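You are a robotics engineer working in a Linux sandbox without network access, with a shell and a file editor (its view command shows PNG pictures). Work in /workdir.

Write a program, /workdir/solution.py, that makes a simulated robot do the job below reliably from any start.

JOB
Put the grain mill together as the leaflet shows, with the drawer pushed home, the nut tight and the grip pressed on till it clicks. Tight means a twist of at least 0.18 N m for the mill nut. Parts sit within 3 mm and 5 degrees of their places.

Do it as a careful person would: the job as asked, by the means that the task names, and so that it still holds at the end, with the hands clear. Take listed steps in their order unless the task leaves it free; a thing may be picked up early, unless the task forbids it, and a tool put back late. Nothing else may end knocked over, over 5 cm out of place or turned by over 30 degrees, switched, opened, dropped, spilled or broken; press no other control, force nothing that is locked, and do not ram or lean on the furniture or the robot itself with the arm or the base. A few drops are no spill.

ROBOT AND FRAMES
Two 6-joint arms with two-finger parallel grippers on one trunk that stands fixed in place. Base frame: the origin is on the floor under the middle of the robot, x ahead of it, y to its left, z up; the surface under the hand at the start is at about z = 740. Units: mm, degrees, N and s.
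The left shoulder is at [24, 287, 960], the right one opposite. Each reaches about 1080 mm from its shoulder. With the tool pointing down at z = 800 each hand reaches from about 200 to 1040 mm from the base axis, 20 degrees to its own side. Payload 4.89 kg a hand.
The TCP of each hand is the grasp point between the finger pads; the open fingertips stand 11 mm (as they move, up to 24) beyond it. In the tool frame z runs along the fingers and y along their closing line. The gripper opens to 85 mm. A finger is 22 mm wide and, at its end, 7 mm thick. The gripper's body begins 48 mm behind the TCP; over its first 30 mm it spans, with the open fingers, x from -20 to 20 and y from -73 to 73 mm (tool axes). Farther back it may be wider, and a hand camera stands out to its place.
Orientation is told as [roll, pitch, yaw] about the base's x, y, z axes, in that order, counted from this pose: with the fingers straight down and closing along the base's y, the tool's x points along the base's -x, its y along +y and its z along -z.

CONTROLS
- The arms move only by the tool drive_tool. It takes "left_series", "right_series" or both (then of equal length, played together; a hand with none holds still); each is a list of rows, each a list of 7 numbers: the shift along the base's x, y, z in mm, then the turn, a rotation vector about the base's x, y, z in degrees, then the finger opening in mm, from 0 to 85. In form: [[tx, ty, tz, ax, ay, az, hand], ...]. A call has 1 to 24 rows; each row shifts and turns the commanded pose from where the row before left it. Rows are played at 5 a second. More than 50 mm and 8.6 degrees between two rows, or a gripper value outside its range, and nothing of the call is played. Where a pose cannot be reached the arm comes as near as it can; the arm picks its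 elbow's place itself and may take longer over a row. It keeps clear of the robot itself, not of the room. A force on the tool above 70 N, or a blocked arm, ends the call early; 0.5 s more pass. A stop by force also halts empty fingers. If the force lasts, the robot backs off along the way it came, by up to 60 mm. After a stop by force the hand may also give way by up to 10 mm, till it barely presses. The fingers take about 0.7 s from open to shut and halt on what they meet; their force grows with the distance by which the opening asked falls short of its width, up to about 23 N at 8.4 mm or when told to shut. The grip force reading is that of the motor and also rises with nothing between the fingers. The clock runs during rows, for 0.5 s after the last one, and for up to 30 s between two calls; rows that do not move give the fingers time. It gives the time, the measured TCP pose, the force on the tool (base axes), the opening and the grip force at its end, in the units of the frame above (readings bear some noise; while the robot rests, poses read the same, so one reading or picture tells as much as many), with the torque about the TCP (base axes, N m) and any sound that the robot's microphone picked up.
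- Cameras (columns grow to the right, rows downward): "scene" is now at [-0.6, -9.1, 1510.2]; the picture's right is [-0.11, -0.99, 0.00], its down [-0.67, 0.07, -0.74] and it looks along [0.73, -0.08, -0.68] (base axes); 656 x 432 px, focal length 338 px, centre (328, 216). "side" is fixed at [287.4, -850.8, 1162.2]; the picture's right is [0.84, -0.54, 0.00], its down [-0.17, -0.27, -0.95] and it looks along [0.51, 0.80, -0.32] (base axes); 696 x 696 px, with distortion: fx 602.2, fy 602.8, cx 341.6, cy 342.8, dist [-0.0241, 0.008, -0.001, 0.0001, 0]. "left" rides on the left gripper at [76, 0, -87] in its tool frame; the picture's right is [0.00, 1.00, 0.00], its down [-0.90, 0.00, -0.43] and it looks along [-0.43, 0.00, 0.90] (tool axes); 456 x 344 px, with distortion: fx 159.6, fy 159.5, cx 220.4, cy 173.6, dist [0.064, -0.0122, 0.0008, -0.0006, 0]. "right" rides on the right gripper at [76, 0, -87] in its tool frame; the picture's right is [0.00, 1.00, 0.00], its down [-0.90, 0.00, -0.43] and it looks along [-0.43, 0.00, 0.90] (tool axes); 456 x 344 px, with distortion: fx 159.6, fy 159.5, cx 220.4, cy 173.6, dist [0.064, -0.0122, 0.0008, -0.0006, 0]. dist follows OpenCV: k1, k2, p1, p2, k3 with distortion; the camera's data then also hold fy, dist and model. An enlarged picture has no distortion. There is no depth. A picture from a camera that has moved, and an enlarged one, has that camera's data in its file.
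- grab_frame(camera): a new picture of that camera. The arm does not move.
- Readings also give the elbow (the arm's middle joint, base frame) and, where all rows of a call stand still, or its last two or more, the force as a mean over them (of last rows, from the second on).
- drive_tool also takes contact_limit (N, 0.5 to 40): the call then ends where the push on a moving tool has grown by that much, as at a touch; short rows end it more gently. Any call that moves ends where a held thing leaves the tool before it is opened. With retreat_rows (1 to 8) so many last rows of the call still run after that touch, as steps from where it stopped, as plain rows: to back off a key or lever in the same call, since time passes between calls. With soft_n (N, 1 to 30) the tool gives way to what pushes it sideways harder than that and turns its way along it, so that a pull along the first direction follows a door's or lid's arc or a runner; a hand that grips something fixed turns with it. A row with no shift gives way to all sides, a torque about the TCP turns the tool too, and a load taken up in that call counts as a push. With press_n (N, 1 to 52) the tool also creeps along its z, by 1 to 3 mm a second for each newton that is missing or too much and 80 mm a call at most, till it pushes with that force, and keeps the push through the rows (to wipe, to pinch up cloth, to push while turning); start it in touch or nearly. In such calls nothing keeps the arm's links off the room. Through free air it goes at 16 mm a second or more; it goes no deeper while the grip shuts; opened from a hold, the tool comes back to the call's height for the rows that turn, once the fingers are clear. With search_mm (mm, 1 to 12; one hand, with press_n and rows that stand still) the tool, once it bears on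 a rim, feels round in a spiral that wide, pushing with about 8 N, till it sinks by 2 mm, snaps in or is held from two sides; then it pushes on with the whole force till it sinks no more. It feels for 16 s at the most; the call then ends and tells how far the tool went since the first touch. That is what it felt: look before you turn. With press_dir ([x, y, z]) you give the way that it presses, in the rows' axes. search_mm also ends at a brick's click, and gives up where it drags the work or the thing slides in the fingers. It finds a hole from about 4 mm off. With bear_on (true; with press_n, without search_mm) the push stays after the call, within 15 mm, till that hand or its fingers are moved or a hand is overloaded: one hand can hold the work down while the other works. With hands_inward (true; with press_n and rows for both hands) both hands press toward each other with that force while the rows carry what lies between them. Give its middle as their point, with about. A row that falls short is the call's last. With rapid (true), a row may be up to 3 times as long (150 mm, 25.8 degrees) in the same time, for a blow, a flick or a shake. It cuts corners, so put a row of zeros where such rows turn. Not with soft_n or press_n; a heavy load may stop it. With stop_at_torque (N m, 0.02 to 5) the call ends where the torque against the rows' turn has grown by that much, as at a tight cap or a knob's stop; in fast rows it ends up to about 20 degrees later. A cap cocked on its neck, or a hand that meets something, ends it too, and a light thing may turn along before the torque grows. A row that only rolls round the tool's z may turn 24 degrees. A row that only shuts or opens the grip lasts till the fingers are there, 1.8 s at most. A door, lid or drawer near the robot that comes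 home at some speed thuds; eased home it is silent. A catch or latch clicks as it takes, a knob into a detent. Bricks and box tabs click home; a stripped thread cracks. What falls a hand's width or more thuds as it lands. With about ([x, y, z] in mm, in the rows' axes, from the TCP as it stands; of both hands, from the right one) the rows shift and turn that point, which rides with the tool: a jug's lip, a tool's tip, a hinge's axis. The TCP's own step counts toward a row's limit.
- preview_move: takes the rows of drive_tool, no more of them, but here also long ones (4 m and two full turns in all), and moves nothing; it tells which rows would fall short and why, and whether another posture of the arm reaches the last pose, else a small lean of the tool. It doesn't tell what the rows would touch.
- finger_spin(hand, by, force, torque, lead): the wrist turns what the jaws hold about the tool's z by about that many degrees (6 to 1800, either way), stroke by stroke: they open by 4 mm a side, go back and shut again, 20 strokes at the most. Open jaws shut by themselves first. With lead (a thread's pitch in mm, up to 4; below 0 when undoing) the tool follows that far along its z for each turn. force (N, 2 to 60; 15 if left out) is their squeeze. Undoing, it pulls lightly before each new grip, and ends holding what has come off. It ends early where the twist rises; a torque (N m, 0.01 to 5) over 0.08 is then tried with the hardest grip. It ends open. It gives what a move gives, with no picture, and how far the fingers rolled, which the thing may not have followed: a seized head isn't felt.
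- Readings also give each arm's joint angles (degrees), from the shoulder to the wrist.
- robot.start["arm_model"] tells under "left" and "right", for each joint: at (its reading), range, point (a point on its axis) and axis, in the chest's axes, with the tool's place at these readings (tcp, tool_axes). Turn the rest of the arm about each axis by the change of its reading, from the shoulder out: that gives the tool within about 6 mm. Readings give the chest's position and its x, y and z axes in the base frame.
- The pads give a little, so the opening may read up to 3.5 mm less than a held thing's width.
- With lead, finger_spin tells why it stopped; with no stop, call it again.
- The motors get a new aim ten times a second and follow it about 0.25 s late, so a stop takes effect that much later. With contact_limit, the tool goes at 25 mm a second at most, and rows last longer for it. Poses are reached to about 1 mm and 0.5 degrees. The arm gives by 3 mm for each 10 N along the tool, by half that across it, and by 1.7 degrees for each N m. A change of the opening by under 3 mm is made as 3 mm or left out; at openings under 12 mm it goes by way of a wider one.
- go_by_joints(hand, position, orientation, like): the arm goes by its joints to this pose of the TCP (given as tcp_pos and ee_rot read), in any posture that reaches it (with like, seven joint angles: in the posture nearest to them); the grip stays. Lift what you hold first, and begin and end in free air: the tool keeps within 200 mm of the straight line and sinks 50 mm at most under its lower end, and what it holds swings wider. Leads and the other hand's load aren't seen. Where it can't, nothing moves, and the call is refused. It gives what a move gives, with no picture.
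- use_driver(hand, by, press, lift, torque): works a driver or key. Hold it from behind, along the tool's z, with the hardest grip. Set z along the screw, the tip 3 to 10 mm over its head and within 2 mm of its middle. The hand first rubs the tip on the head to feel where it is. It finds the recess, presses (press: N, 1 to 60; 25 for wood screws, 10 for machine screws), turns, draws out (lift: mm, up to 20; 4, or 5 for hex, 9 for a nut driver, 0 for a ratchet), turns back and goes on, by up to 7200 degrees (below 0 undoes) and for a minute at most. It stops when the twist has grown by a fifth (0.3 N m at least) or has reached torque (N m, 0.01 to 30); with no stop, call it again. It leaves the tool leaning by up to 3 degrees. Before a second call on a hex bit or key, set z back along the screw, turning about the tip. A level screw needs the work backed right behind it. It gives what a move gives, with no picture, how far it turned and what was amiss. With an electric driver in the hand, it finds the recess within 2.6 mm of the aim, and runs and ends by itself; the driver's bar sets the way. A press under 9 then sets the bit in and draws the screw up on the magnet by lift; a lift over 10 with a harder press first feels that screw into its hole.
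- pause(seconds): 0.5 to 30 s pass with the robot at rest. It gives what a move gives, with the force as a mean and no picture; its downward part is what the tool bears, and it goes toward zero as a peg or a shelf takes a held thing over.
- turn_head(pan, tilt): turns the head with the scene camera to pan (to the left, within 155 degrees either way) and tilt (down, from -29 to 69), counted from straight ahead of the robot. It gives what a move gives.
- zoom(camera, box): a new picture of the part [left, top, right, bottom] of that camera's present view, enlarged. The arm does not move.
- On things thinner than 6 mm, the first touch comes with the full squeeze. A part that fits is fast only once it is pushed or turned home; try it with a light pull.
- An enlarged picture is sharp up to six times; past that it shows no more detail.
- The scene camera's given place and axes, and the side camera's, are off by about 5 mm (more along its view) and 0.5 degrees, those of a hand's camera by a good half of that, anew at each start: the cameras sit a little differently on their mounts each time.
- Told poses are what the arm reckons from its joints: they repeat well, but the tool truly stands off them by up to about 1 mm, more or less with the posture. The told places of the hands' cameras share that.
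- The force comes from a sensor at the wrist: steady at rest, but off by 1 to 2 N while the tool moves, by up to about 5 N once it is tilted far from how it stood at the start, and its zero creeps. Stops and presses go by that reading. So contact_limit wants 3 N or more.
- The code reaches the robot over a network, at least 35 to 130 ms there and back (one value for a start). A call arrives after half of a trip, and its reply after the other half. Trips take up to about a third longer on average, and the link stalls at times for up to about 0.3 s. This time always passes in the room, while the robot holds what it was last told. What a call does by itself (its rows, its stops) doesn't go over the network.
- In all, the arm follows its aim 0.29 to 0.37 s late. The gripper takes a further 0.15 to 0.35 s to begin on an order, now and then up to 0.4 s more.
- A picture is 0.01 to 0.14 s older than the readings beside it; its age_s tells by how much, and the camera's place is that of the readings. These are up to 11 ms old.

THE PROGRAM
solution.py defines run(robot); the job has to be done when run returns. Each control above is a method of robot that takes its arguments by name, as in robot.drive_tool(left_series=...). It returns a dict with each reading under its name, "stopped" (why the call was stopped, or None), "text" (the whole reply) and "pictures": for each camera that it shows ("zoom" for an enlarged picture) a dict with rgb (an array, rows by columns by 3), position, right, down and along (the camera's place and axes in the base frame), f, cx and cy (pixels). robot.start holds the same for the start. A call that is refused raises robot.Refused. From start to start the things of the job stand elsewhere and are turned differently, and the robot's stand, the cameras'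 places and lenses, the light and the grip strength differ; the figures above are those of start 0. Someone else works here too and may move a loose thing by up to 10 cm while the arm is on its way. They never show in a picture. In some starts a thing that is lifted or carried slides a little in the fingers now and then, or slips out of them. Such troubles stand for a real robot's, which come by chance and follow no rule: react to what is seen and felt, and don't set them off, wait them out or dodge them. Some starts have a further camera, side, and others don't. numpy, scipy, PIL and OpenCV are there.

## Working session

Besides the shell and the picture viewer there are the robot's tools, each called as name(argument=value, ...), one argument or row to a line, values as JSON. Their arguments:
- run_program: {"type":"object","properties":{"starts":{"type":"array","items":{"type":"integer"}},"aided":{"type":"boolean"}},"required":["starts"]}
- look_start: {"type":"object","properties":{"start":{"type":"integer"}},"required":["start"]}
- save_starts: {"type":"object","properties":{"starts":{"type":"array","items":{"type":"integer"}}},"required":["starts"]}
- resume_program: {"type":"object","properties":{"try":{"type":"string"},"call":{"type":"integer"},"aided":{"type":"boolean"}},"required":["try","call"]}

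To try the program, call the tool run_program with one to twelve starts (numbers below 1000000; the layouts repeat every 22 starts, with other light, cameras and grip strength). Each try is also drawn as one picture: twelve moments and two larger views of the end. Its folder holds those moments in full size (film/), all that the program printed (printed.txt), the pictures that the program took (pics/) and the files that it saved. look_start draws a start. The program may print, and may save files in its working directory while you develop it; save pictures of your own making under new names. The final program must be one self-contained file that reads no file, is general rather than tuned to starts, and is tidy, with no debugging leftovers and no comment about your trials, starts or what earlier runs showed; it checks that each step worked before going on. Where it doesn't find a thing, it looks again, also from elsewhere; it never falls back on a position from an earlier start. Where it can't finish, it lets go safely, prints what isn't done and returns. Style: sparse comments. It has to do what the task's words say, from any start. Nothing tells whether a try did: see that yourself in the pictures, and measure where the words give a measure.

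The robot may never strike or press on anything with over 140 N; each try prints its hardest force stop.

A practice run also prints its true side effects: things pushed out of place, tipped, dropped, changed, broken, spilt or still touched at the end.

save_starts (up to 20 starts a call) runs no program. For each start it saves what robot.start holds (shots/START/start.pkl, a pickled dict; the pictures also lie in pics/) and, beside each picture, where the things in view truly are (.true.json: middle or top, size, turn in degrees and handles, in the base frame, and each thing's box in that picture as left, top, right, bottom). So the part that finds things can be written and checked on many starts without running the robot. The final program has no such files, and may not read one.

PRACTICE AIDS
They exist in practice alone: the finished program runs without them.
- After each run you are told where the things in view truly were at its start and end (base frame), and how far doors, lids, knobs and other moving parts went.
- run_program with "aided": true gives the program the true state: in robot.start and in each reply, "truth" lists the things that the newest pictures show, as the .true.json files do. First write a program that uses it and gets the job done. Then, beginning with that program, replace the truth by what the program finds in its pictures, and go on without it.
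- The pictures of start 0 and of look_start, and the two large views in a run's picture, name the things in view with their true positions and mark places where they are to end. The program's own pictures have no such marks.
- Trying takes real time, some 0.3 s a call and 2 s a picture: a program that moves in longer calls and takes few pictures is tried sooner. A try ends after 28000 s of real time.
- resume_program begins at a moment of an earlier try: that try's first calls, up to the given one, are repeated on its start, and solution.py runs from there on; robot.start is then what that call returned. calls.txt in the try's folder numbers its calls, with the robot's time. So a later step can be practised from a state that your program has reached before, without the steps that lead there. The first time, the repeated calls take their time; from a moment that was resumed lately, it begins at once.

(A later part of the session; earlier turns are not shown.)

run_program(
  starts=[84,85,86,87,98,88],
)

```text
start 84: the program ran to its end; ended at 860 s after 406 calls; force stops 0; side effects: none; picture: runs/068_start84/film.png
truly, at the start (base frame, mm): mill housing middle [755.0, -27.0, 841.0], turned -83.0 degrees; bed stone middle [846.0, 169.0, 758.0], turned 22.0 degrees; runner stone middle [660.0, 288.0, 790.0], turned -77.0 degrees; hopper middle [826.0, 312.0, 795.0], turned -14.0 degrees; crank middle [861.0, -227.0, 767.0], turned 64.0 degrees; thrust washer middle [755.0, -330.0, 758.0], turned -90.0 degrees; flour drawer middle [703.0, -215.0, 774.0], turned -90.0 degrees; crank grip middle [934.0, -414.0, 753.0], turned 147.0 degrees; mill nut middle [714.0, -303.0, 756.0], turned -89.0 degrees; crank board middle [755.0,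 -260.0, 748.0], turned -90.0 degrees; stone board middle [747.0, 246.0, 744.0], turned -77.0 degrees
truly, at the end (base frame, mm): mill housing middle [625.0, -25.0, 841.0], turned -78.0 degrees; bed stone middle [625.0, -25.0, 834.0], turned -79.0 degrees; runner stone middle [626.0, -26.0, 886.0], turned -79.0 degrees; hopper middle [626.0, -25.0, 868.0], turned -54.0 degrees; crank middle [628.0, -39.0, 935.0], turned -80.0 degrees; thrust washer middle [626.0, -25.0, 929.0], turned -75.0 degrees; flour drawer middle [609.0, -29.0, 780.0], turned -78.0 degrees; crank grip middle [641.0, -109.0, 949.0], turned 175.0 degrees; mill nut middle [625.0, -25.0, 939.0], turned -136.0 degrees
truly, parts that move: light switch rocker turns from -7 (shut) to 7 (open) degrees: -7 at the start, -7 to -7 on the way, -7 at the end

start 85: the program ran to its end; ended at 974 s after 462 calls; force stops 0; side effects: none; picture: runs/068_start85/film.png
truly, at the start (base frame, mm): mill housing middle [793.0, -14.0, 841.0], turned -93.0 degrees; bed stone middle [854.0, 294.0, 758.0], turned -2.0 degrees; runner stone middle [763.0, 273.0, 790.0], turned -90.0 degrees; hopper middle [927.0, 172.0, 795.0], turned 120.0 degrees; crank middle [950.0, -234.0, 771.0], turned -89.0 degrees; thrust washer middle [866.0, -332.0, 758.0], turned -89.0 degrees; flour drawer middle [830.0, -215.0, 774.0], turned 167.0 degrees; crank grip middle [978.0, -372.0, 761.0], turned -3.0 degrees; mill nut middle [709.0, -293.0, 748.0], turned -132.0 degrees; crank board middle [865.0, -262.0, 748.0], turned -89.0 degrees; stone board middle [837.0, 212.0, 744.0], turned -90.0 degrees
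truly, at the end (base frame, mm): mill housing middle [640.0, -31.0, 841.0], turned -99.0 degrees; bed stone middle [639.0, -31.0, 834.0], turned -99.0 degrees; runner stone middle [640.0, -31.0, 886.0], turned -98.0 degrees; hopper middle [640.0, -31.0, 868.0], turned 103.0 degrees; crank middle [639.0, -44.0, 935.0], turned -98.0 degrees; thrust washer middle [639.0, -30.0, 930.0], turned -68.0 degrees; flour drawer middle [623.0, -28.0, 780.0], turned -99.0 degrees; crank grip middle [629.0, -115.0, 949.0], turned -30.0 degrees; mill nut middle [640.0, -31.0, 940.0], turned -39.0 degrees
truly, parts that move: light switch rocker turns from -7 (shut) to 7 (open) degrees: -7 at the start, -7 to -7 on the way, -7 at the end
Setback: the bed stone is not where it was.

start 86: the program ran to its end; ended at 1111 s after 580 calls; force stops 0; side effects: none; picture: runs/068_start86/film.png
truly, at the start (base frame, mm): mill housing middle [718.0, -60.0, 841.0], turned -90.0 degrees; bed stone middle [588.0, 147.0, 758.0], turned 137.0 degrees; runner stone middle [602.0, 238.0, 790.0], turned -78.0 degrees; hopper middle [732.0, 279.0, 795.0], turned -22.0 degrees; crank middle [770.0, -261.0, 771.0], turned 95.0 degrees; thrust washer middle [705.0, -380.0, 758.0], turned -90.0 degrees; flour drawer middle [653.0, -265.0, 774.0], turned -90.0 degrees; crank grip middle [748.0, -508.0, 753.0], turned -143.0 degrees; mill nut middle [642.0, -361.0, 756.0], turned -121.0 degrees; crank board middle [705.0, -310.0, 748.0], turned -90.0 degrees; stone board middle [688.0, 195.0, 744.0], turned -78.0 degrees
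truly, at the end (base frame, mm): mill housing middle [625.0, -59.0, 841.0], turned -90.0 degrees; bed stone middle [625.0, -59.0, 834.0], turned 89.0 degrees; runner stone middle [625.0, -59.0, 886.0], turned -89.0 degrees; hopper middle [625.0, -59.0, 868.0], turned -48.0 degrees; crank middle [625.0, -72.0, 935.0], turned -89.0 degrees; thrust washer middle [624.0, -60.0, 929.0], turned -62.0 degrees; flour drawer middle [608.0, -59.0, 780.0], turned -90.0 degrees; crank grip middle [626.0, -144.0, 948.0], turned -154.0 degrees; mill nut middle [625.0, -59.0, 939.0], turned 4.0 degrees
truly, parts that move: light switch rocker turns from -7 (shut) to 7 (open) degrees: -7 at the start, -7 to -7 on the way, -7 at the end
Setback: the nut slipped out of the fingers.

start 87: the program ran to its end; ended at 1487 s after 753 calls; force stops 0; side effects: none; picture: runs/068_start87/film.png
truly, at the start (base frame, mm): mill housing middle [662.0, -13.0, 841.0], turned -86.0 degrees; bed stone middle [532.0, 137.0, 758.0], turned -76.0 degrees; runner stone middle [580.0, 280.0, 790.0], turned -90.0 degrees; hopper middle [688.0, 197.0, 795.0], turned 108.0 degrees; crank middle [763.0, -209.0, 771.0], turned 73.0 degrees; thrust washer middle [655.0, -330.0, 758.0], turned -90.0 degrees; flour drawer middle [603.0, -215.0, 774.0], turned -90.0 degrees; crank grip middle [713.0, -329.0, 761.0], turned 6.0 degrees; mill nut middle [505.0, -286.0, 748.0], turned 22.0 degrees; crank board middle [655.0, -260.0, 748.0], turned -90.0 degrees; stone board middle [655.0, 220.0, 744.0], turned -90.0 degrees
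truly, at the end (base frame, mm): mill housing middle [624.0, -12.0, 841.0], turned -84.0 degrees; bed stone middle [625.0, -12.0, 834.0], turned -84.0 degrees; runner stone middle [625.0, -12.0, 886.0], turned -144.0 degrees; hopper middle [624.0, -13.0, 868.0], turned -58.0 degrees; crank middle [802.0, 40.0, 758.0], turned -89.0 degrees; thrust washer middle [655.0, -330.0, 758.0], turned -90.0 degrees; flour drawer middle [608.0, -14.0, 780.0], turned -84.0 degrees; crank grip middle [713.0, -332.0, 761.0], turned -41.0 degrees; mill nut middle [505.0, -286.0, 748.0], turned 22.0 degrees
truly, parts that move: light switch rocker turns from -7 (shut) to 7 (open) degrees: -7 at the start, -7 to -7 on the way, -7 at the end
Setback: the crank cannot be placed from this grasp.
Setback: the crank is not where it was.
Setback: the crank slipped out of the fingers.
Setback: the crank slipped out of the fingers.
Setback: the crank cannot be reached.
Setback: the crank is not where it was.
Setback: the crank is not to be seen.
Setback: the crank cannot be reached.
Setback: the crank is not where it was.
Setback: the crank is not to be seen.
Setback: the crank cannot be reached.
Not done: crank, washer, nut, grip

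start 98: the program ran to its end; ended at 865 s after 430 calls; force stops 0; side effects: none; picture: runs/068_start98/film.png
truly, at the start (base frame, mm): mill housing middle [790.0, 22.0, 841.0], turned 95.0 degrees; bed stone middle [747.0, 252.0, 758.0], turned -177.0 degrees; runner stone middle [738.0, 330.0, 790.0], turned -83.0 degrees; hopper middle [895.0, 279.0, 795.0], turned 99.0 degrees; crank middle [955.0, -188.0, 770.0], turned 118.0 degrees; thrust washer middle [855.0, -280.0, 758.0], turned -90.0 degrees; flour drawer middle [803.0, -165.0, 774.0], turned -90.0 degrees; crank grip middle [951.0, -315.0, 761.0], turned -20.0 degrees; mill nut middle [776.0, -268.0, 756.0], turned 12.0 degrees; stone board middle [819.0, 280.0, 744.0], turned -83.0 degrees
truly, at the end (base frame, mm): mill housing middle [624.0, 25.0, 841.0], turned 123.0 degrees; bed stone middle [624.0, 26.0, 834.0], turned 123.0 degrees; runner stone middle [625.0, 25.0, 886.0], turned -117.0 degrees; hopper middle [624.0, 26.0, 868.0], turned 81.0 degrees; crank middle [618.0, 37.0, 935.0], turned 122.0 degrees; thrust washer middle [623.0, 25.0, 929.0], turned -71.0 degrees; flour drawer middle [638.0, 35.0, 780.0], turned 123.0 degrees; crank grip middle [580.0, 98.0, 948.0], turned -26.0 degrees; mill nut middle [624.0, 25.0, 939.0], turned -34.0 degrees
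truly, parts that move: light switch rocker turns from -7 (shut) to 7 (open) degrees: -7 at the start, -7 to -7 on the way, -7 at the end

start 88: the program ran to its end; ended at 869 s after 421 calls; force stops 0; side effects: none; picture: runs/068_start88/film.png
truly, at the start (base frame, mm): mill housing middle [833.0, -61.0, 841.0], turned -92.0 degrees; bed stone middle [682.0, 168.0, 758.0], turned 96.0 degrees; runner stone middle [703.0, 250.0, 790.0], turned -82.0 degrees; hopper middle [836.0, 285.0, 795.0], turned 40.0 degrees; crank middle [890.0, -283.0, 771.0], turned -90.0 degrees; thrust washer middle [805.0, -380.0, 758.0], turned -90.0 degrees; flour drawer middle [727.0, -252.0, 774.0], turned 91.0 degrees; crank grip middle [962.0, -406.0, 753.0], turned -11.0 degrees; mill nut middle [665.0, -374.0, 749.0], turned 105.0 degrees; stone board middle [786.0, 201.0, 744.0], turned -82.0 degrees; crank board middle [805.0, -310.0, 748.0], turned -90.0 degrees
truly, at the end (base frame, mm): mill housing middle [625.0, -59.0, 841.0], turned -98.0 degrees; bed stone middle [625.0, -59.0, 834.0], turned 82.0 degrees; runner stone middle [626.0, -60.0, 886.0], turned -98.0 degrees; hopper middle [625.0, -59.0, 868.0], turned 3.0 degrees; crank middle [624.0, -73.0, 935.0], turned -99.0 degrees; thrust washer middle [625.0, -60.0, 929.0], turned -72.0 degrees; flour drawer middle [608.0, -58.0, 780.0], turned -98.0 degrees; crank grip middle [613.0, -144.0, 948.0], turned 54.0 degrees; mill nut middle [625.0, -59.0, 939.0], turned 58.0 degrees
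truly, parts that move: light switch rocker turns from -7 (shut) to 7 (open) degrees: -7 at the start, -7 to -7 on the way, -7 at the end
```

View /workdir/runs/068_start87/film.png

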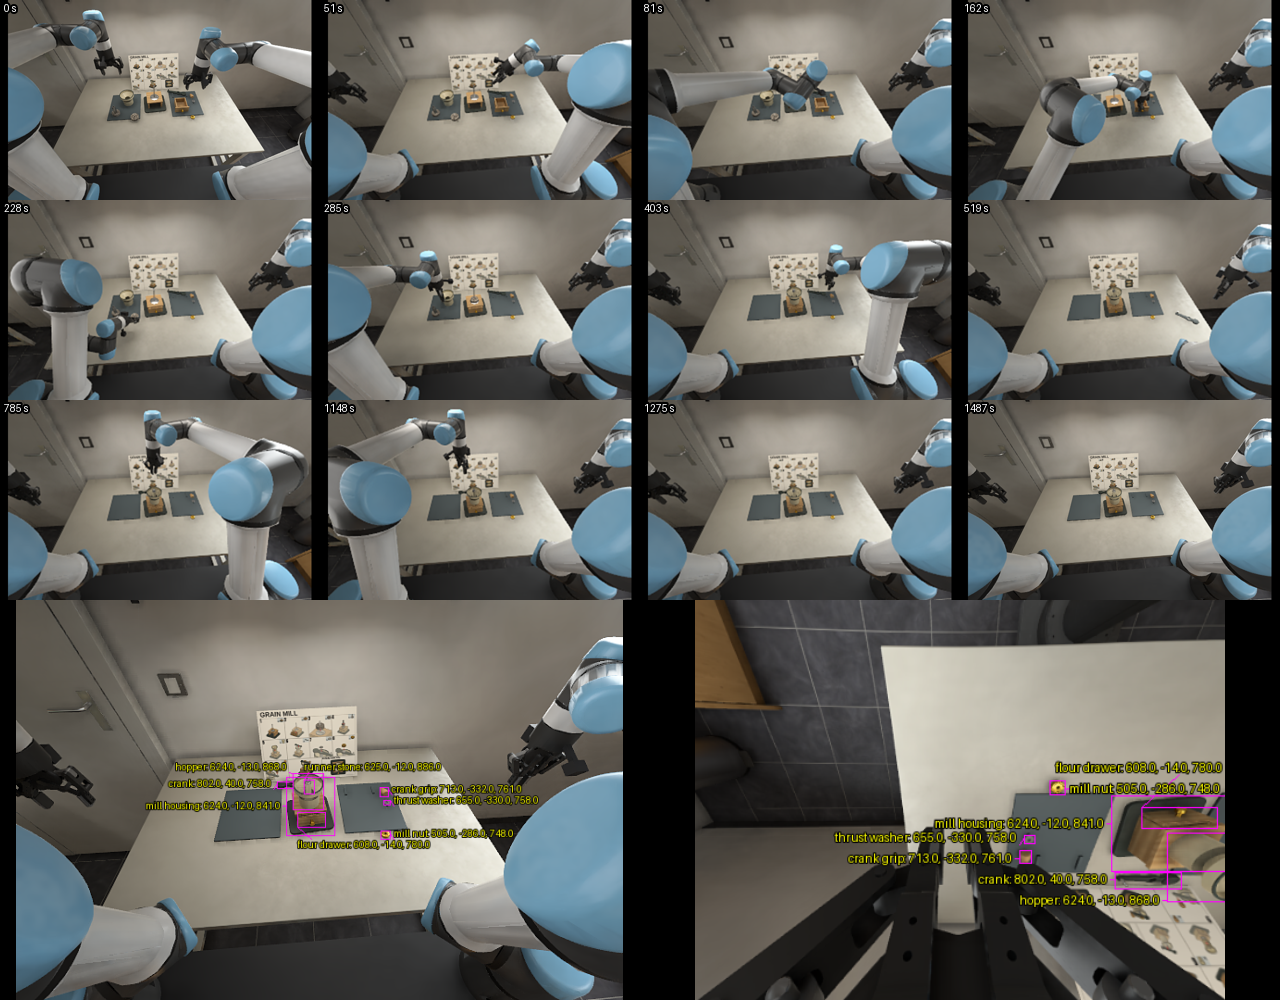

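```bash
cd /workdir && ls src dev | head -80 && wc -l src/* && ls runs/068_start87 && ls runs/068_start87/pics | wc -l && sed -n 1,5p runs/068_start87/calls.txt | cut -c1-250
```

```text
dev:
case64.pkl
dims.py
ed.py
env.py
fake.py
found_1.pkl
found_10.pkl
found_2.pkl
found_3.pkl
found_4.pkl
found_5.pkl
found_7.pkl
found_8.pkl
found_9.pkl
harness.py
hunt_cache.pkl
lg.sh
margins.py
meas.pkl
meas2.pkl
measure.py
measure2.py
ov.py
res.sh
rp.py
show.py
solution_027.py
solution_036.py
solution_042.py
solution_047.py
solution_063.py
solution_067.py
src_027
src_029
src_035
src_036
src_042
src_047
src_057
src_061
src_063
src_067
stub.py
sv.py
t28.py
t7.py
t_64.py
t_bury.py
t_col.py
t_cover.py
t_cover2.py
t_find.py
t_find2.py
t_fur.py
t_g.py
t_hunt.py
t_kin.py
t_leaf.py
t_level.py
t_low.py
t_mem.py
t_misc.py
t_notch.py
t_paint.py
t_paint2.py
t_panel.py
t_plan.py
t_right.py
t_roll.py
t_roll2.py
t_seat.py
t_show.py
t_tube.py
t_x.py

src:
a_geo.py
b_parts.py
c_see.py
   210 src/a_geo.py
   114 src/b_parts.py
   145 src/c_see.py
   328 src/cc_find.py
   193 src/d_arm.py
   255 src/e_hand.py
    95 src/ee_grasp.py
   232 src/f_cell.py
   410 src/g_work.py
   454 src/h_job.py
     7 src/i_run.py
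  2443 total
calls.txt
film
film.png
pics
printed.txt
solution.py
840
1 3.3 s drive_tool
2 5.1 s drive_tool
3 5.2 s zoom
4 5.2 s zoom
5 5.3 s zoom
```

```bash
cd /workdir && cat src/h_job.py
```

```text
# ---------------------------------------------------------------- the job

PERIOD = {'bed stone': 180, 'runner': 60, 'crank': 360}
# How far above its seat a part may be when the fingers leave it.
SHORT_OF_SEAT = {'washer': 10.5, 'nut': 9.5, 'grip': 12.0}
DRAWER_AJAR = 43.0
HEX_PLAY = 4.3
PITCH = 1.5
TIGHT = 0.18
TRIES = 11


class Assembler(Worker):
    def draw_near(self):
        """Slides the housing by its shaft to where both hands can work on it from above."""
        mill, relief = self.poses['housing'], self.relief('housing')
        boards = [T[0, 3] for name, T in self.poses.items() if name.startswith('board')]
        wanted = np.clip(min(boards, default=mill[0, 3]) - 200, 620, 690) - mill[0, 3]
        if wanted > -40:
            return
        rim = apply(mill, [(x, y, 4) for x, y in rounded_square(84.7, 18)])
        rim = np.concatenate([np.linspace(a, b, 12) for a, b in zip(rim, np.roll(rim, 1, 0))])
        moves = [np.array([wanted * share, side, 0]) for share in (1, 0.8, 0.6, 0.4) for side in range(-60, 61, 10)]
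        rooms = [relief.room(np.vstack(rim + np.linspace(0.15, 1, 12)[:, None, None] * move), 0) for move in moves]
        _, move, room = best_of(((room >= 5, -move[0], room, -abs(mill[1, 3] + move[1]) - 2 * abs(move[1])), move, room)
                                for move, room in zip(moves, rooms))
        log('move', move, room)  # DEV
        grasps = [g._replace(cost=g.cost + 12 * (1 - abs(unit(move) @ (mill @ g.frame)[:3, 1]))) for g in SHAFT_GRASPS]
        hand, grasp = self.plan('housing', Way(grasps, np.array([shift(*move) @ mill]), -move / 2))
        if hand is None or room < 2:
            return
        hand.set_fingers(grasp.opening)
        hand.travel(mill @ grasp.frame @ shift(z=-70))
        if fit(SHAPES['housing'], mill, hand.view_of(apply(mill, SHAPES['housing'].cloud)), (2, 2, 1, 0.02, 0.02, 1),
               (2, 1.2, 0.8), self.things('housing'))[1] < SEEN:
            raise Setback('the housing is not where it was')
        self.close_on(hand, 'housing', grasp)
        start = hand.pose
        hand.feel(move, 32, 5)
        self.note('housing', shift(*hand.pose[:3, 3] - start[:3, 3]) @ mill)
        hand.withdraw(grasp.opening, 70)
        self.measure(hand, 'housing', shift(z=60) @ hand.pose, apply(self.poses['housing'], SHAFT_TIP.cloud))

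    def seat(self, name):
        mill = self.poses['housing']
        if name == 'crank':
            return mill @ SEATS[name] @ turn('z', wrap(twist_between(mill, self.poses['runner'])[2], 60))
        if name == 'grip':
            return mill @ turn('z', twist_between(mill, self.poses['crank'])[2]) @ SEATS[name]
        return mill @ SEATS[name]

    def way_in(self, name):
        seat = self.seat(name)
        if name == 'drawer':
            return Way(GRASPS[name], np.array([seat @ shift(y=-DRAWER_AJAR)]), seat[:3, 1] * (DRAWER_AJAR - 105))
        ends = np.array([seat @ turn('z', a) for a in range(0, 360, PERIOD.get(name, 20))])
        return Way(GRASPS[name], ends, UP * (self.tip_height(name) + 25 - seat[2, 3]), 9.0 * (name == 'washer'))

    def tip_height(self, name):
        """The height of the shaft's or pin's tip that the part has to pass."""
        if name == 'grip':
            return self.poses['crank'][2, 3] + PIN_TIP.high[2]
        return self.poses['housing'][2, 3] + SHAFT_TOP

    def bring(self, name):
        """Gets a part into a hand, in a grasp from which it can be fitted; if need be, by way of an open spot."""
        inspected = False
        for _ in range(7):
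            self.require(name)
            inspected |= name in self.unsure
            hand = len(self.missed) < 2 and self.take(name, self.way_in(name), slot=name == 'bed stone')
            if hand:
                return hand
            if inspected:
                self.set_aside(name)
            else:
                self.unsure.add(name)
        raise Setback(f'no grasp suits the {name}')

    def measure(self, hand, name, pose, focus):
        """Measures the housing, or the crank on it, from two places near a pose; returns close views of the focus."""
        shape, known = SHAPES[name], self.poses[name]
        small = hand.holds in ('washer', 'nut')
        radii = (75, 90) if small else (40, 75)
        poses = [shift(*offset + UP * 12) @ pose for radius in radii for offset in ring(radius, 8)]
        stances = self.stances(hand, poses, focus, self.things())
        if not stances:
            raise Setback(f'there is no room to look at the {name}')

        def merit(pair):
            (sight, first), (other_sight, second) = pair
            over_hopper = small and distance((first + second) / 2, pose) < 62
            return (sight + other_sight + min(distance(first, second), 90) / 150 - over_hopper
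                    - distance(first, hand.pose) / 3000 - distance(second, pose) / 500)

        wide, close = [], []
        for _, T in max(itertools.product(stances, stances), key=merit):
            hand.travel(T)
            wide += hand.view_of(apply(known, shape.cloud))
            close += hand.view_of(focus, 16)
        arguments = wide, (5, 5, 0.7, 0.03, 0.03, 3), (4, 3, 2, 1.2, 0.7), self.things(name)
        found, share = fit(shape, known, *arguments)
        if share < 0.6:
            found, share = best_fit(shape, [found] + [known @ turn('z', a) for a in (-12, 12, -24, 24)], *arguments)
        log('mill', name, round(share, 2), (found[:3, 3] - known[:3, 3]).round(1), round(twist_between(known, found)[2], 1), err(name, found))  # DEV
        snap('mill', wide + close, [(shape, found)])  # DEV
        if share < SEEN:
            raise Setback(f'the {name} is not where it was')
        self.note(name, found)
        return close

    def present(self, hand):
        """Carries the held part before its place and measures both; returns the pose in which the part is to end."""
        name, way = hand.holds, self.way_in(hand.holds)
        k, rise = self.best_end(hand, way), UP * (30 if name == 'drawer' else 0)
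        base, tip = ('crank', PIN_TIP) if name == 'grip' else ('housing', SHAFT_TIP)
        focus = [(x, -50, z) for x in (-44, 44) for z in (15, 40, 68)] if name == 'drawer' else tip.cloud
        before = shift(*way.back + rise) @ way.ends[k] @ inverse(hand.hold)
        views = self.measure(hand, base, before, apply(self.poses[base], focus))
        end = self.way_in(name).ends[k]
        if name == 'crank':
            starts = [self.poses['runner'] @ turn('z', a) for a in (0, -10, 10, -20, 20, 30)]
            found, share = best_fit(HEX, starts, views, (1, 1, 0.5, 0.01, 0.01, 4), (1.2, 0.7, 0.4), self.things())
            log('hex', round(share, 2), round(twist_between(self.poses['runner'], found)[2], 1), err('runner', found))  # DEV
            snap('hex', views, [(HEX, found)])  # DEV
            self.poses['runner'] = self.poses['runner'] @ turn('z', twist_between(self.poses['runner'], found)[2])
            end = self.seat(name)
        if name != 'drawer':
            found, share = fit(tip, self.poses[base], views, (1.5, 1.5, 0.7, 0.01, 0.01, 0.01), (1.2, 0.7, 0.4, 0.25),
                               self.things(base))
            log('tip', round(share, 2), (found - self.poses[base])[:3, 3].round(2))  # DEV
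            if share > SEEN:
                self.note(base, found)
                end[:3, 3] = apply(found, (CRANK_THROW, 0, 8) if name == 'grip' else SEATS[name][:3, 3])
        hand.travel(shift(*way.back + rise) @ end @ inverse(hand.hold))
        self.check_load(hand)
        return end

    def confirm(self, hand, name, end):
        """Looks whether a part that was let go sits as meant."""
        shape, self.poses[name], meant = SHAPES[name], end, inverse(self.poses['housing']) @ end
        points = apply(end, shape.cloud[shape.cloud[:, 1] < 0] if name == 'drawer' else shape.cloud)
        views = self.measure(hand, 'housing', shift(z=20) @ hand.pose, points)
        end = self.poses['housing'] @ meant
        if name == 'drawer':
            starts, spread = [end @ shift(y=-y) for y in (0, 5, 10, 15, 20)], (1, 3, 0.01, 0.01, 0.01, 1)
        else:
            starts = [shift(z=4) @ end] + [end @ turn('z', a) for a in (range(-21, 22, 7) if name == 'crank' else (0,))]
            spread = (1.5, 1.5, 2, 1, 1, 0.01 if name in ROUND else 4)
        found, share = best_fit(shape, starts, views, spread, (2, 1.2, 0.7, 0.5), self.things(name), end[:3, :3])
        off, tilt = (inverse(end) @ found)[:3, 3], angle_between(found[:3, 2], UP)
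        log('confirm', name, round(share, 2), off.round(1), round(tilt, 1), round(twist_between(end, found)[2], 1), err(name, found))  # DEV
        snap('confirm_' + name, views, [(shape, found)])  # DEV
        if share < SEEN or np.linalg.norm(off) > 3 or tilt > 4.5:
            self.poses[name] = found
            self.unsure.add(name)
            raise Setback(f'the {name} does not sit in its place')
        self.poses[name] = end @ turn('z', twist_between(end, found)[2])

    def lose(self, name, how, seen_last):
        """A part that goes missing over its seat is sought there first."""
        if name == PARTS[len(self.fitted)] != 'drawer' and name not in self.lost:
            off = (seen_last - self.seat(name))[:3, 3]
            if np.hypot(*off[:2]) < (25 if name == 'hopper' else 7):
                self.poses[name], self.lost[name] = shift(*-off) @ seen_last, [seen_last[:3, 3]]
                self.unsure.add(name)
                raise Setback(f'the {name} {how}')
        super().lose(name, how, seen_last)

    def engaged(self, name):
        """Whether a part is already in its opening, on its thread or on its pin."""
        if name not in self.poses:
            return False
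        off = inverse(self.seat(name)) @ self.poses[name]
        return (np.abs(off[:3, 3]) < ((5, 66, 5) if name == 'drawer' else (5, 5, 14))).all() and off[2, 2] > 0.97

    def fit_drawer(self):
        if not self.engaged('drawer'):
            self.slide_in(self.bring('drawer'))
        self.push_drawer()

    def slide_in(self, hand):
        """Takes the height from a touch on the base plate, then tries the opening straight on and to either side."""
        end, back = self.present(hand), self.way_in('drawer').back
        for side in (0, 0, 1.5, -1.5, 3, -3):
            start = shift(*back + end[:3, 0] * side) @ end @ inverse(hand.hold)
            hand.settle(shift(z=4) @ start)
            if hand.feel(UP * -9, 3, 0.5):
                start[2, 3] = hand.pose[2, 3]
            log('drawer height', (start - shift(*back) @ end @ inverse(hand.hold))[2, 3].round(1))  # DEV
            hand.settle(shift(z=0.6) @ start)
            hand.feel(-back, 6, 3)
            if distance(hand.pose, shift(*-back) @ start) < 18:
                return self.let_go(hand, 8)
            hand.follow([start, start, shift(z=25) @ start], 10)
            self.check_load(hand)
        raise Setback('the drawer does not slide in')

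    def push_with(self, pushes, back, name):
        """The hand and the pose, of those given, in which shut fingers push most easily, coming from `back`."""
        relief, costs = self.relief(name), []
        for hand in self.hands:
            roll = np.nan_to_num(np.abs(hand.arm.joints(pushes) - hand.arm.joints(hand.pose))[:, 5])
            strain = hand.strain(pushes, relief, [0]) + hand.strain(shift(*back) @ pushes, relief, [0])
            costs.append(strain + hand.parked + roll / 300)
        if np.isinf(np.min(costs)):
            raise Setback('there is no room to push')
        h, k = np.unravel_index(np.argmin(costs), np.shape(costs))
        self.hands[h].set_fingers(0)
        return self.hands[h], pushes[k]

    def push_drawer(self):
        home = self.seat('drawer')
        back = home[:3, 1] * ((inverse(home) @ self.poses['drawer'])[1, 3] - 12)
        pushes = np.array([home @ shift(0, -38, 21) @ turn('z', a) @ DOWN @ shift(z=-fingertip(0)) for a in (90, -90)])
        hand, push = self.push_with(pushes, back, 'drawer')
        hand.travel(shift(*back - push[:3, 2] * 45) @ push)
        hand.follow([shift(*back) @ push], 5, contact_limit=5)
        hand.feel(-back + home[:3, 1] * 6, 7, 1.5)
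        log('pushed', (inverse(home) @ (hand.pose - push))[:3, 3].round(1))  # DEV
        hand.slide(home[:3, 1] * -15)
        hand.withdraw(60, 70)
        self.confirm(hand, 'drawer', home)

    def thread(self, hand, end):
        """Passes the held part over the shaft or pin and down to its seat; if that fails, lifts it off again."""
        name, goal = hand.holds, end @ inverse(hand.hold)
        above = shift(z=self.tip_height(name) + 4 - end[2, 3]) @ goal
        hand.settle(above)
        height, stalls = np.inf, 0
        while stalls < 2:
            before, height = height, hand.sink(goal[2, 3] - 3) - 3
            log('bears', name, (hand.pose - goal)[:3, 3].round(1), hand.read('force'))  # DEV
            if height >= SHORT_OF_SEAT.get(name, 2.0):
                self.check_load(hand)
                height = (hand.pose @ hand.hold - end)[2, 3]
            if height < SHORT_OF_SEAT.get(name, 2.0):
                return True
            if not alike(end @ inverse(hand.hold), goal, 3, 5):
                break
            stalls += before - height < 1.5
            if stalls and name == 'crank':
                wiggle = [np.r_[0, 0, 0, 0, 0, a] for a in [1.5] * 5 + [-1.5] * 10 + [1.5] * 5]
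                hand.rows(wiggle, press_n=3, press_dir=[0, 0, -1])
            if stalls < 2:
                hand.rows([np.zeros(6)], press_n=5, search_mm=3, press_dir=[0, 0, -1])
                hand.slide(UP * 1.5)
        hand.slide(UP * (self.tip_height(name) + 24 - (hand.pose @ hand.hold)[2, 3]), 5)
        return False

    def set_on(self, name):
        """Brings a part and sets it on the shaft or pin; returns the hand that still holds it, and its seat."""
        hand = self.bring(name)
        for _ in range(3):
            end = self.present(hand)
            if self.thread(hand, end):
                return hand, end
        raise Setback(f'the {name} does not go on')

    def fit_on_shaft(self, name):
        hand, end = self.set_on(name)
        self.let_go(hand)
        self.confirm(hand, name, end)
        if name == 'crank':
            self.aim_crank()

    @property
    def crank_offset(self):
        """The turn in degrees that would make the crank point as on the leaflet."""
        return twist_between(self.poses['crank'], self.poses['housing'] @ SEATS['crank'])[2]

    def aim_crank(self):
        """Turns the crank by its pin until it points as on the leaflet; it swings past by the hexagon's play, so
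        that the runner comes along."""
        for tolerance in (1.8, 2.2, 2.6, 3):
            spin = np.clip(self.crank_offset, -60, 60)
            if abs(spin) < tolerance:
                return
            angles = [*np.linspace(0, spin + np.sign(spin) * HEX_PLAY, 13)[1:], spin + np.sign(spin) * HEX_PLAY, spin]
            arc_of = [nudged(np.eye(4), np.r_[0, 0, 0, UP * a], self.poses['housing'][:3, 3]) for a in angles]
            hand, grasp = self.plan('crank', Way(PIN_GRASPS, arc_of[-1:] @ self.poses['crank'], UP * 30))
            if hand is None:
                break
            hand.set_fingers(grasp.opening)
            hand.travel(self.poses['crank'] @ grasp.frame @ shift(z=-45))
            self.close_on(hand, 'crank', grasp)
            start = hand.pose
            hand.follow(arc_of @ start, 12, contact_limit=10)
            turned = self.poses['crank'] @ turn('z', twist_between(start, hand.pose)[2])
            hand.withdraw(grasp.opening)
            self.confirm(hand, 'crank', turned)
        raise Setback('the crank does not point as on the leaflet')

    def fit_nut(self):
        """The nut may drag the crank round; turning that back eases the nut, so it is then tightened anew."""
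        hand = self.screw_on()
        for _ in range(2):
            self.measure(hand, 'crank', hand.pose, apply(self.poses['crank'], PIN_TIP.cloud))
            if abs(self.crank_offset) < 3.5:
                break
            self.aim_crank()
            hand = self.screw_on()

    def screw_on(self):
        if self.engaged('nut'):
            hand, grasp = self.plan('nut', self.way_in('nut'))
            if hand is None:
                raise Setback('the nut cannot be reached')
            hand.set_fingers(grasp.opening)
            nut = self.poses['nut']
            self.measure(hand, 'housing', nut @ grasp.frame @ shift(z=-45), apply(nut, SHAPES['nut'].cloud))
            self.poses['nut'] = self.seat('nut') @ shift(z=2)
            hand.travel(self.poses['nut'] @ grasp.frame @ shift(z=-45))
            self.close_on(hand, 'nut', grasp)
        else:
            hand, self.poses['nut'] = self.set_on('nut')
            hand.holds = None
        self.tighten(hand)
        self.confirm(hand, 'nut', self.seat('nut'))
        return hand

    def tighten(self, hand):
        """Spins the nut down, then turns it on in small steps until the wrist reads a lasting twist."""
        seat, twist, stopped = self.seat('nut'), 0.0, None
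        for _ in range(5):
            stopped = stopped or self.call('finger_spin', hand=hand.side, by=720, lead=PITCH, torque=0.3)['stopped']
            hand.opening = hand.width
            log('spun', stopped, self.reading.get('fingers rolled'), (hand.pose - seat)[:3, 3].round(1), hand.read('ee_rot'))  # DEV
        for _ in range(3):
            if twist < 1.6 * TIGHT:
                twist = max(twist, self.wrench(hand, seat))
        hand.slide(UP * 40)
        if twist < 1.25 * TIGHT:
            self.unsure.add('nut')
            raise Setback('the nut is not tight')

    @staticmethod
    def wrench(hand, seat):
        """One slow stroke on the nut; returns the greatest twist that it bore at rest."""
        grasps, twists = np.array([seat @ g.frame for g in GRASPS['nut']]), [0.0]
        roll = hand.arm.joints(grasps)[:, 5]
        hand.follow(hand.sweep(hand.pose, grasps[np.nanargmin(np.abs(roll) + 20 * grasps[:, 2, 3])], 45))
        zero = hand.read('moment')[2]
        hand.set_fingers(0)
        while len(twists) < 24 and twists[-1] < 1.6 * TIGHT:
            hand.rows([np.r_[0, 0, 0, 0, 0, -2.5], np.zeros(6)])
            twists.append(hand.read('moment')[2] - zero)
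        hand.set_fingers(46)
        log('twists', np.array(twists).round(2))  # DEV
        return max(twists)

    def fit_grip(self):
        self.require('grip')
        off = (inverse(self.poses['crank']) @ self.poses['grip'])[:3, 3]
        if abs(np.hypot(*off[:2]) - CRANK_THROW) < 5 and off[2] > 0:
            # A grip that is already on the pin shows where the crank has swung to.
            self.poses['crank'] = self.poses['crank'] @ turn('z', heading(off))
        if not self.engaged('grip'):
            hand, _ = self.set_on('grip')
            self.sounds = ''
            self.let_go(hand)
        self.press_grip(self.seat('grip'))

    def press_grip(self, end):
        """Presses on the grip's top with shut fingers, harder and harder until it clicks."""
        top = end @ shift(z=SHAPES['grip'].high[2])
        pushes = np.array([top @ turn('z', a) @ DOWN @ shift(z=-fingertip(0)) for a in range(0, 360, 30)])
        hand, push = self.push_with(pushes, UP * 40, 'grip')
        hand.travel(shift(z=40) @ push)
        hand.settle(shift(z=SHORT_OF_SEAT['grip'] + 6) @ push)
        hand.feel(UP * -(SHORT_OF_SEAT['grip'] + 10), 4)
        for force in (10, 14, 18, 22, 27, 33, 40):
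            if 'snap' in self.sounds or hand.pose[2, 3] < push[2, 3] - 14:
                break
            hand.rows([np.zeros(6)] * 10, press_n=force)
            log('press', force, (hand.pose - push)[:3, 3].round(1), hand.read('force'), self.sounds)  # DEV
        hand.slide(UP * 12, 3)
        hand.withdraw(60, 35)
        if 'snap' not in self.sounds:
            self.unsure.add('grip')
            raise Setback('the grip did not click')
        self.confirm(hand, 'grip', end)

    def fit_part(self, name):
        if name in self.unsure and name in self.poses:
            self.inspect(name)
        special = {'drawer': self.fit_drawer, 'nut': self.fit_nut, 'grip': self.fit_grip}
        special.get(name, partial(self.fit_on_shaft, name))()
        self.fitted.append(name)

    def take_hopper_off(self):
        for part in ('washer', 'crank', 'hopper'):
            if part in self.poses and np.hypot(*(self.poses[part] - self.poses['housing'])[:2, 3]) < 6:
                self.set_aside(part)

    def uncover(self, name):
        """Gets at a small part that has fallen into the hopper or lies under its rim, and sets it aside."""
        del self.fitted[PARTS.index('hopper'):]
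        self.poses.pop(name, None)
        self.lost[name] = [self.poses['housing'][:3, 3]]
        with contextlib.suppress(Setback):
            self.persist(self.take_hopper_off)
            self.persist(self.set_aside, name)

    def clear_hands(self):
        for hand in sorted(self.hands, key=lambda hand: hand.parked):
            if hand.holds:
                self.put_down(hand)
            hand.park()

    def stand_back(self):
        """Ends with both hands empty and away from the work, as far as that can be done."""
        for _ in range(3):
            try:
                return self.clear_hands()
            except self.troubles as setback:
                print(f'Setback: {setback}.')
        for hand in self.hands:
            if hand.holds:
                with contextlib.suppress(*self.troubles):
                    hand.sink(TABLE)
                    self.let_go(hand)

    def persist(self, step, *arguments):
        """Does a step; after a setback it empties the hands, looks over the table again and starts the step anew."""
        for attempt in range(TRIES):
            try:
                if attempt:
                    self.clear_hands()
                if attempt and step != self.explore:
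                    self.survey()
                return step(*arguments)
            except self.troubles as setback:
                print(f'Setback: {setback}.')
                if not isinstance(setback, Setback): import traceback; log(traceback.format_exc())  # DEV
                log('SETBACK', setback); save_state(self, 'setback'); snap('setback', min(self.hands, key=lambda h: h.parked).tiles(), [])  # DEV
        raise Setback('too many setbacks')

    def assemble(self):
        self.persist(self.explore)
        self.persist(self.draw_near)
        self.fit_rest(['washer', 'nut'])

    def fit_rest(self, small):
        while len(self.fitted) < len(PARTS):
            name = PARTS[len(self.fitted)]
            save_state(self, 'before_' + name.replace(' ', '_'))  # DEV
            try:
                self.persist(self.fit_part, name)
            except Setback:
                if name not in small or self.engaged(name):
                    raise
                small.remove(name)
                self.uncover(name)
```

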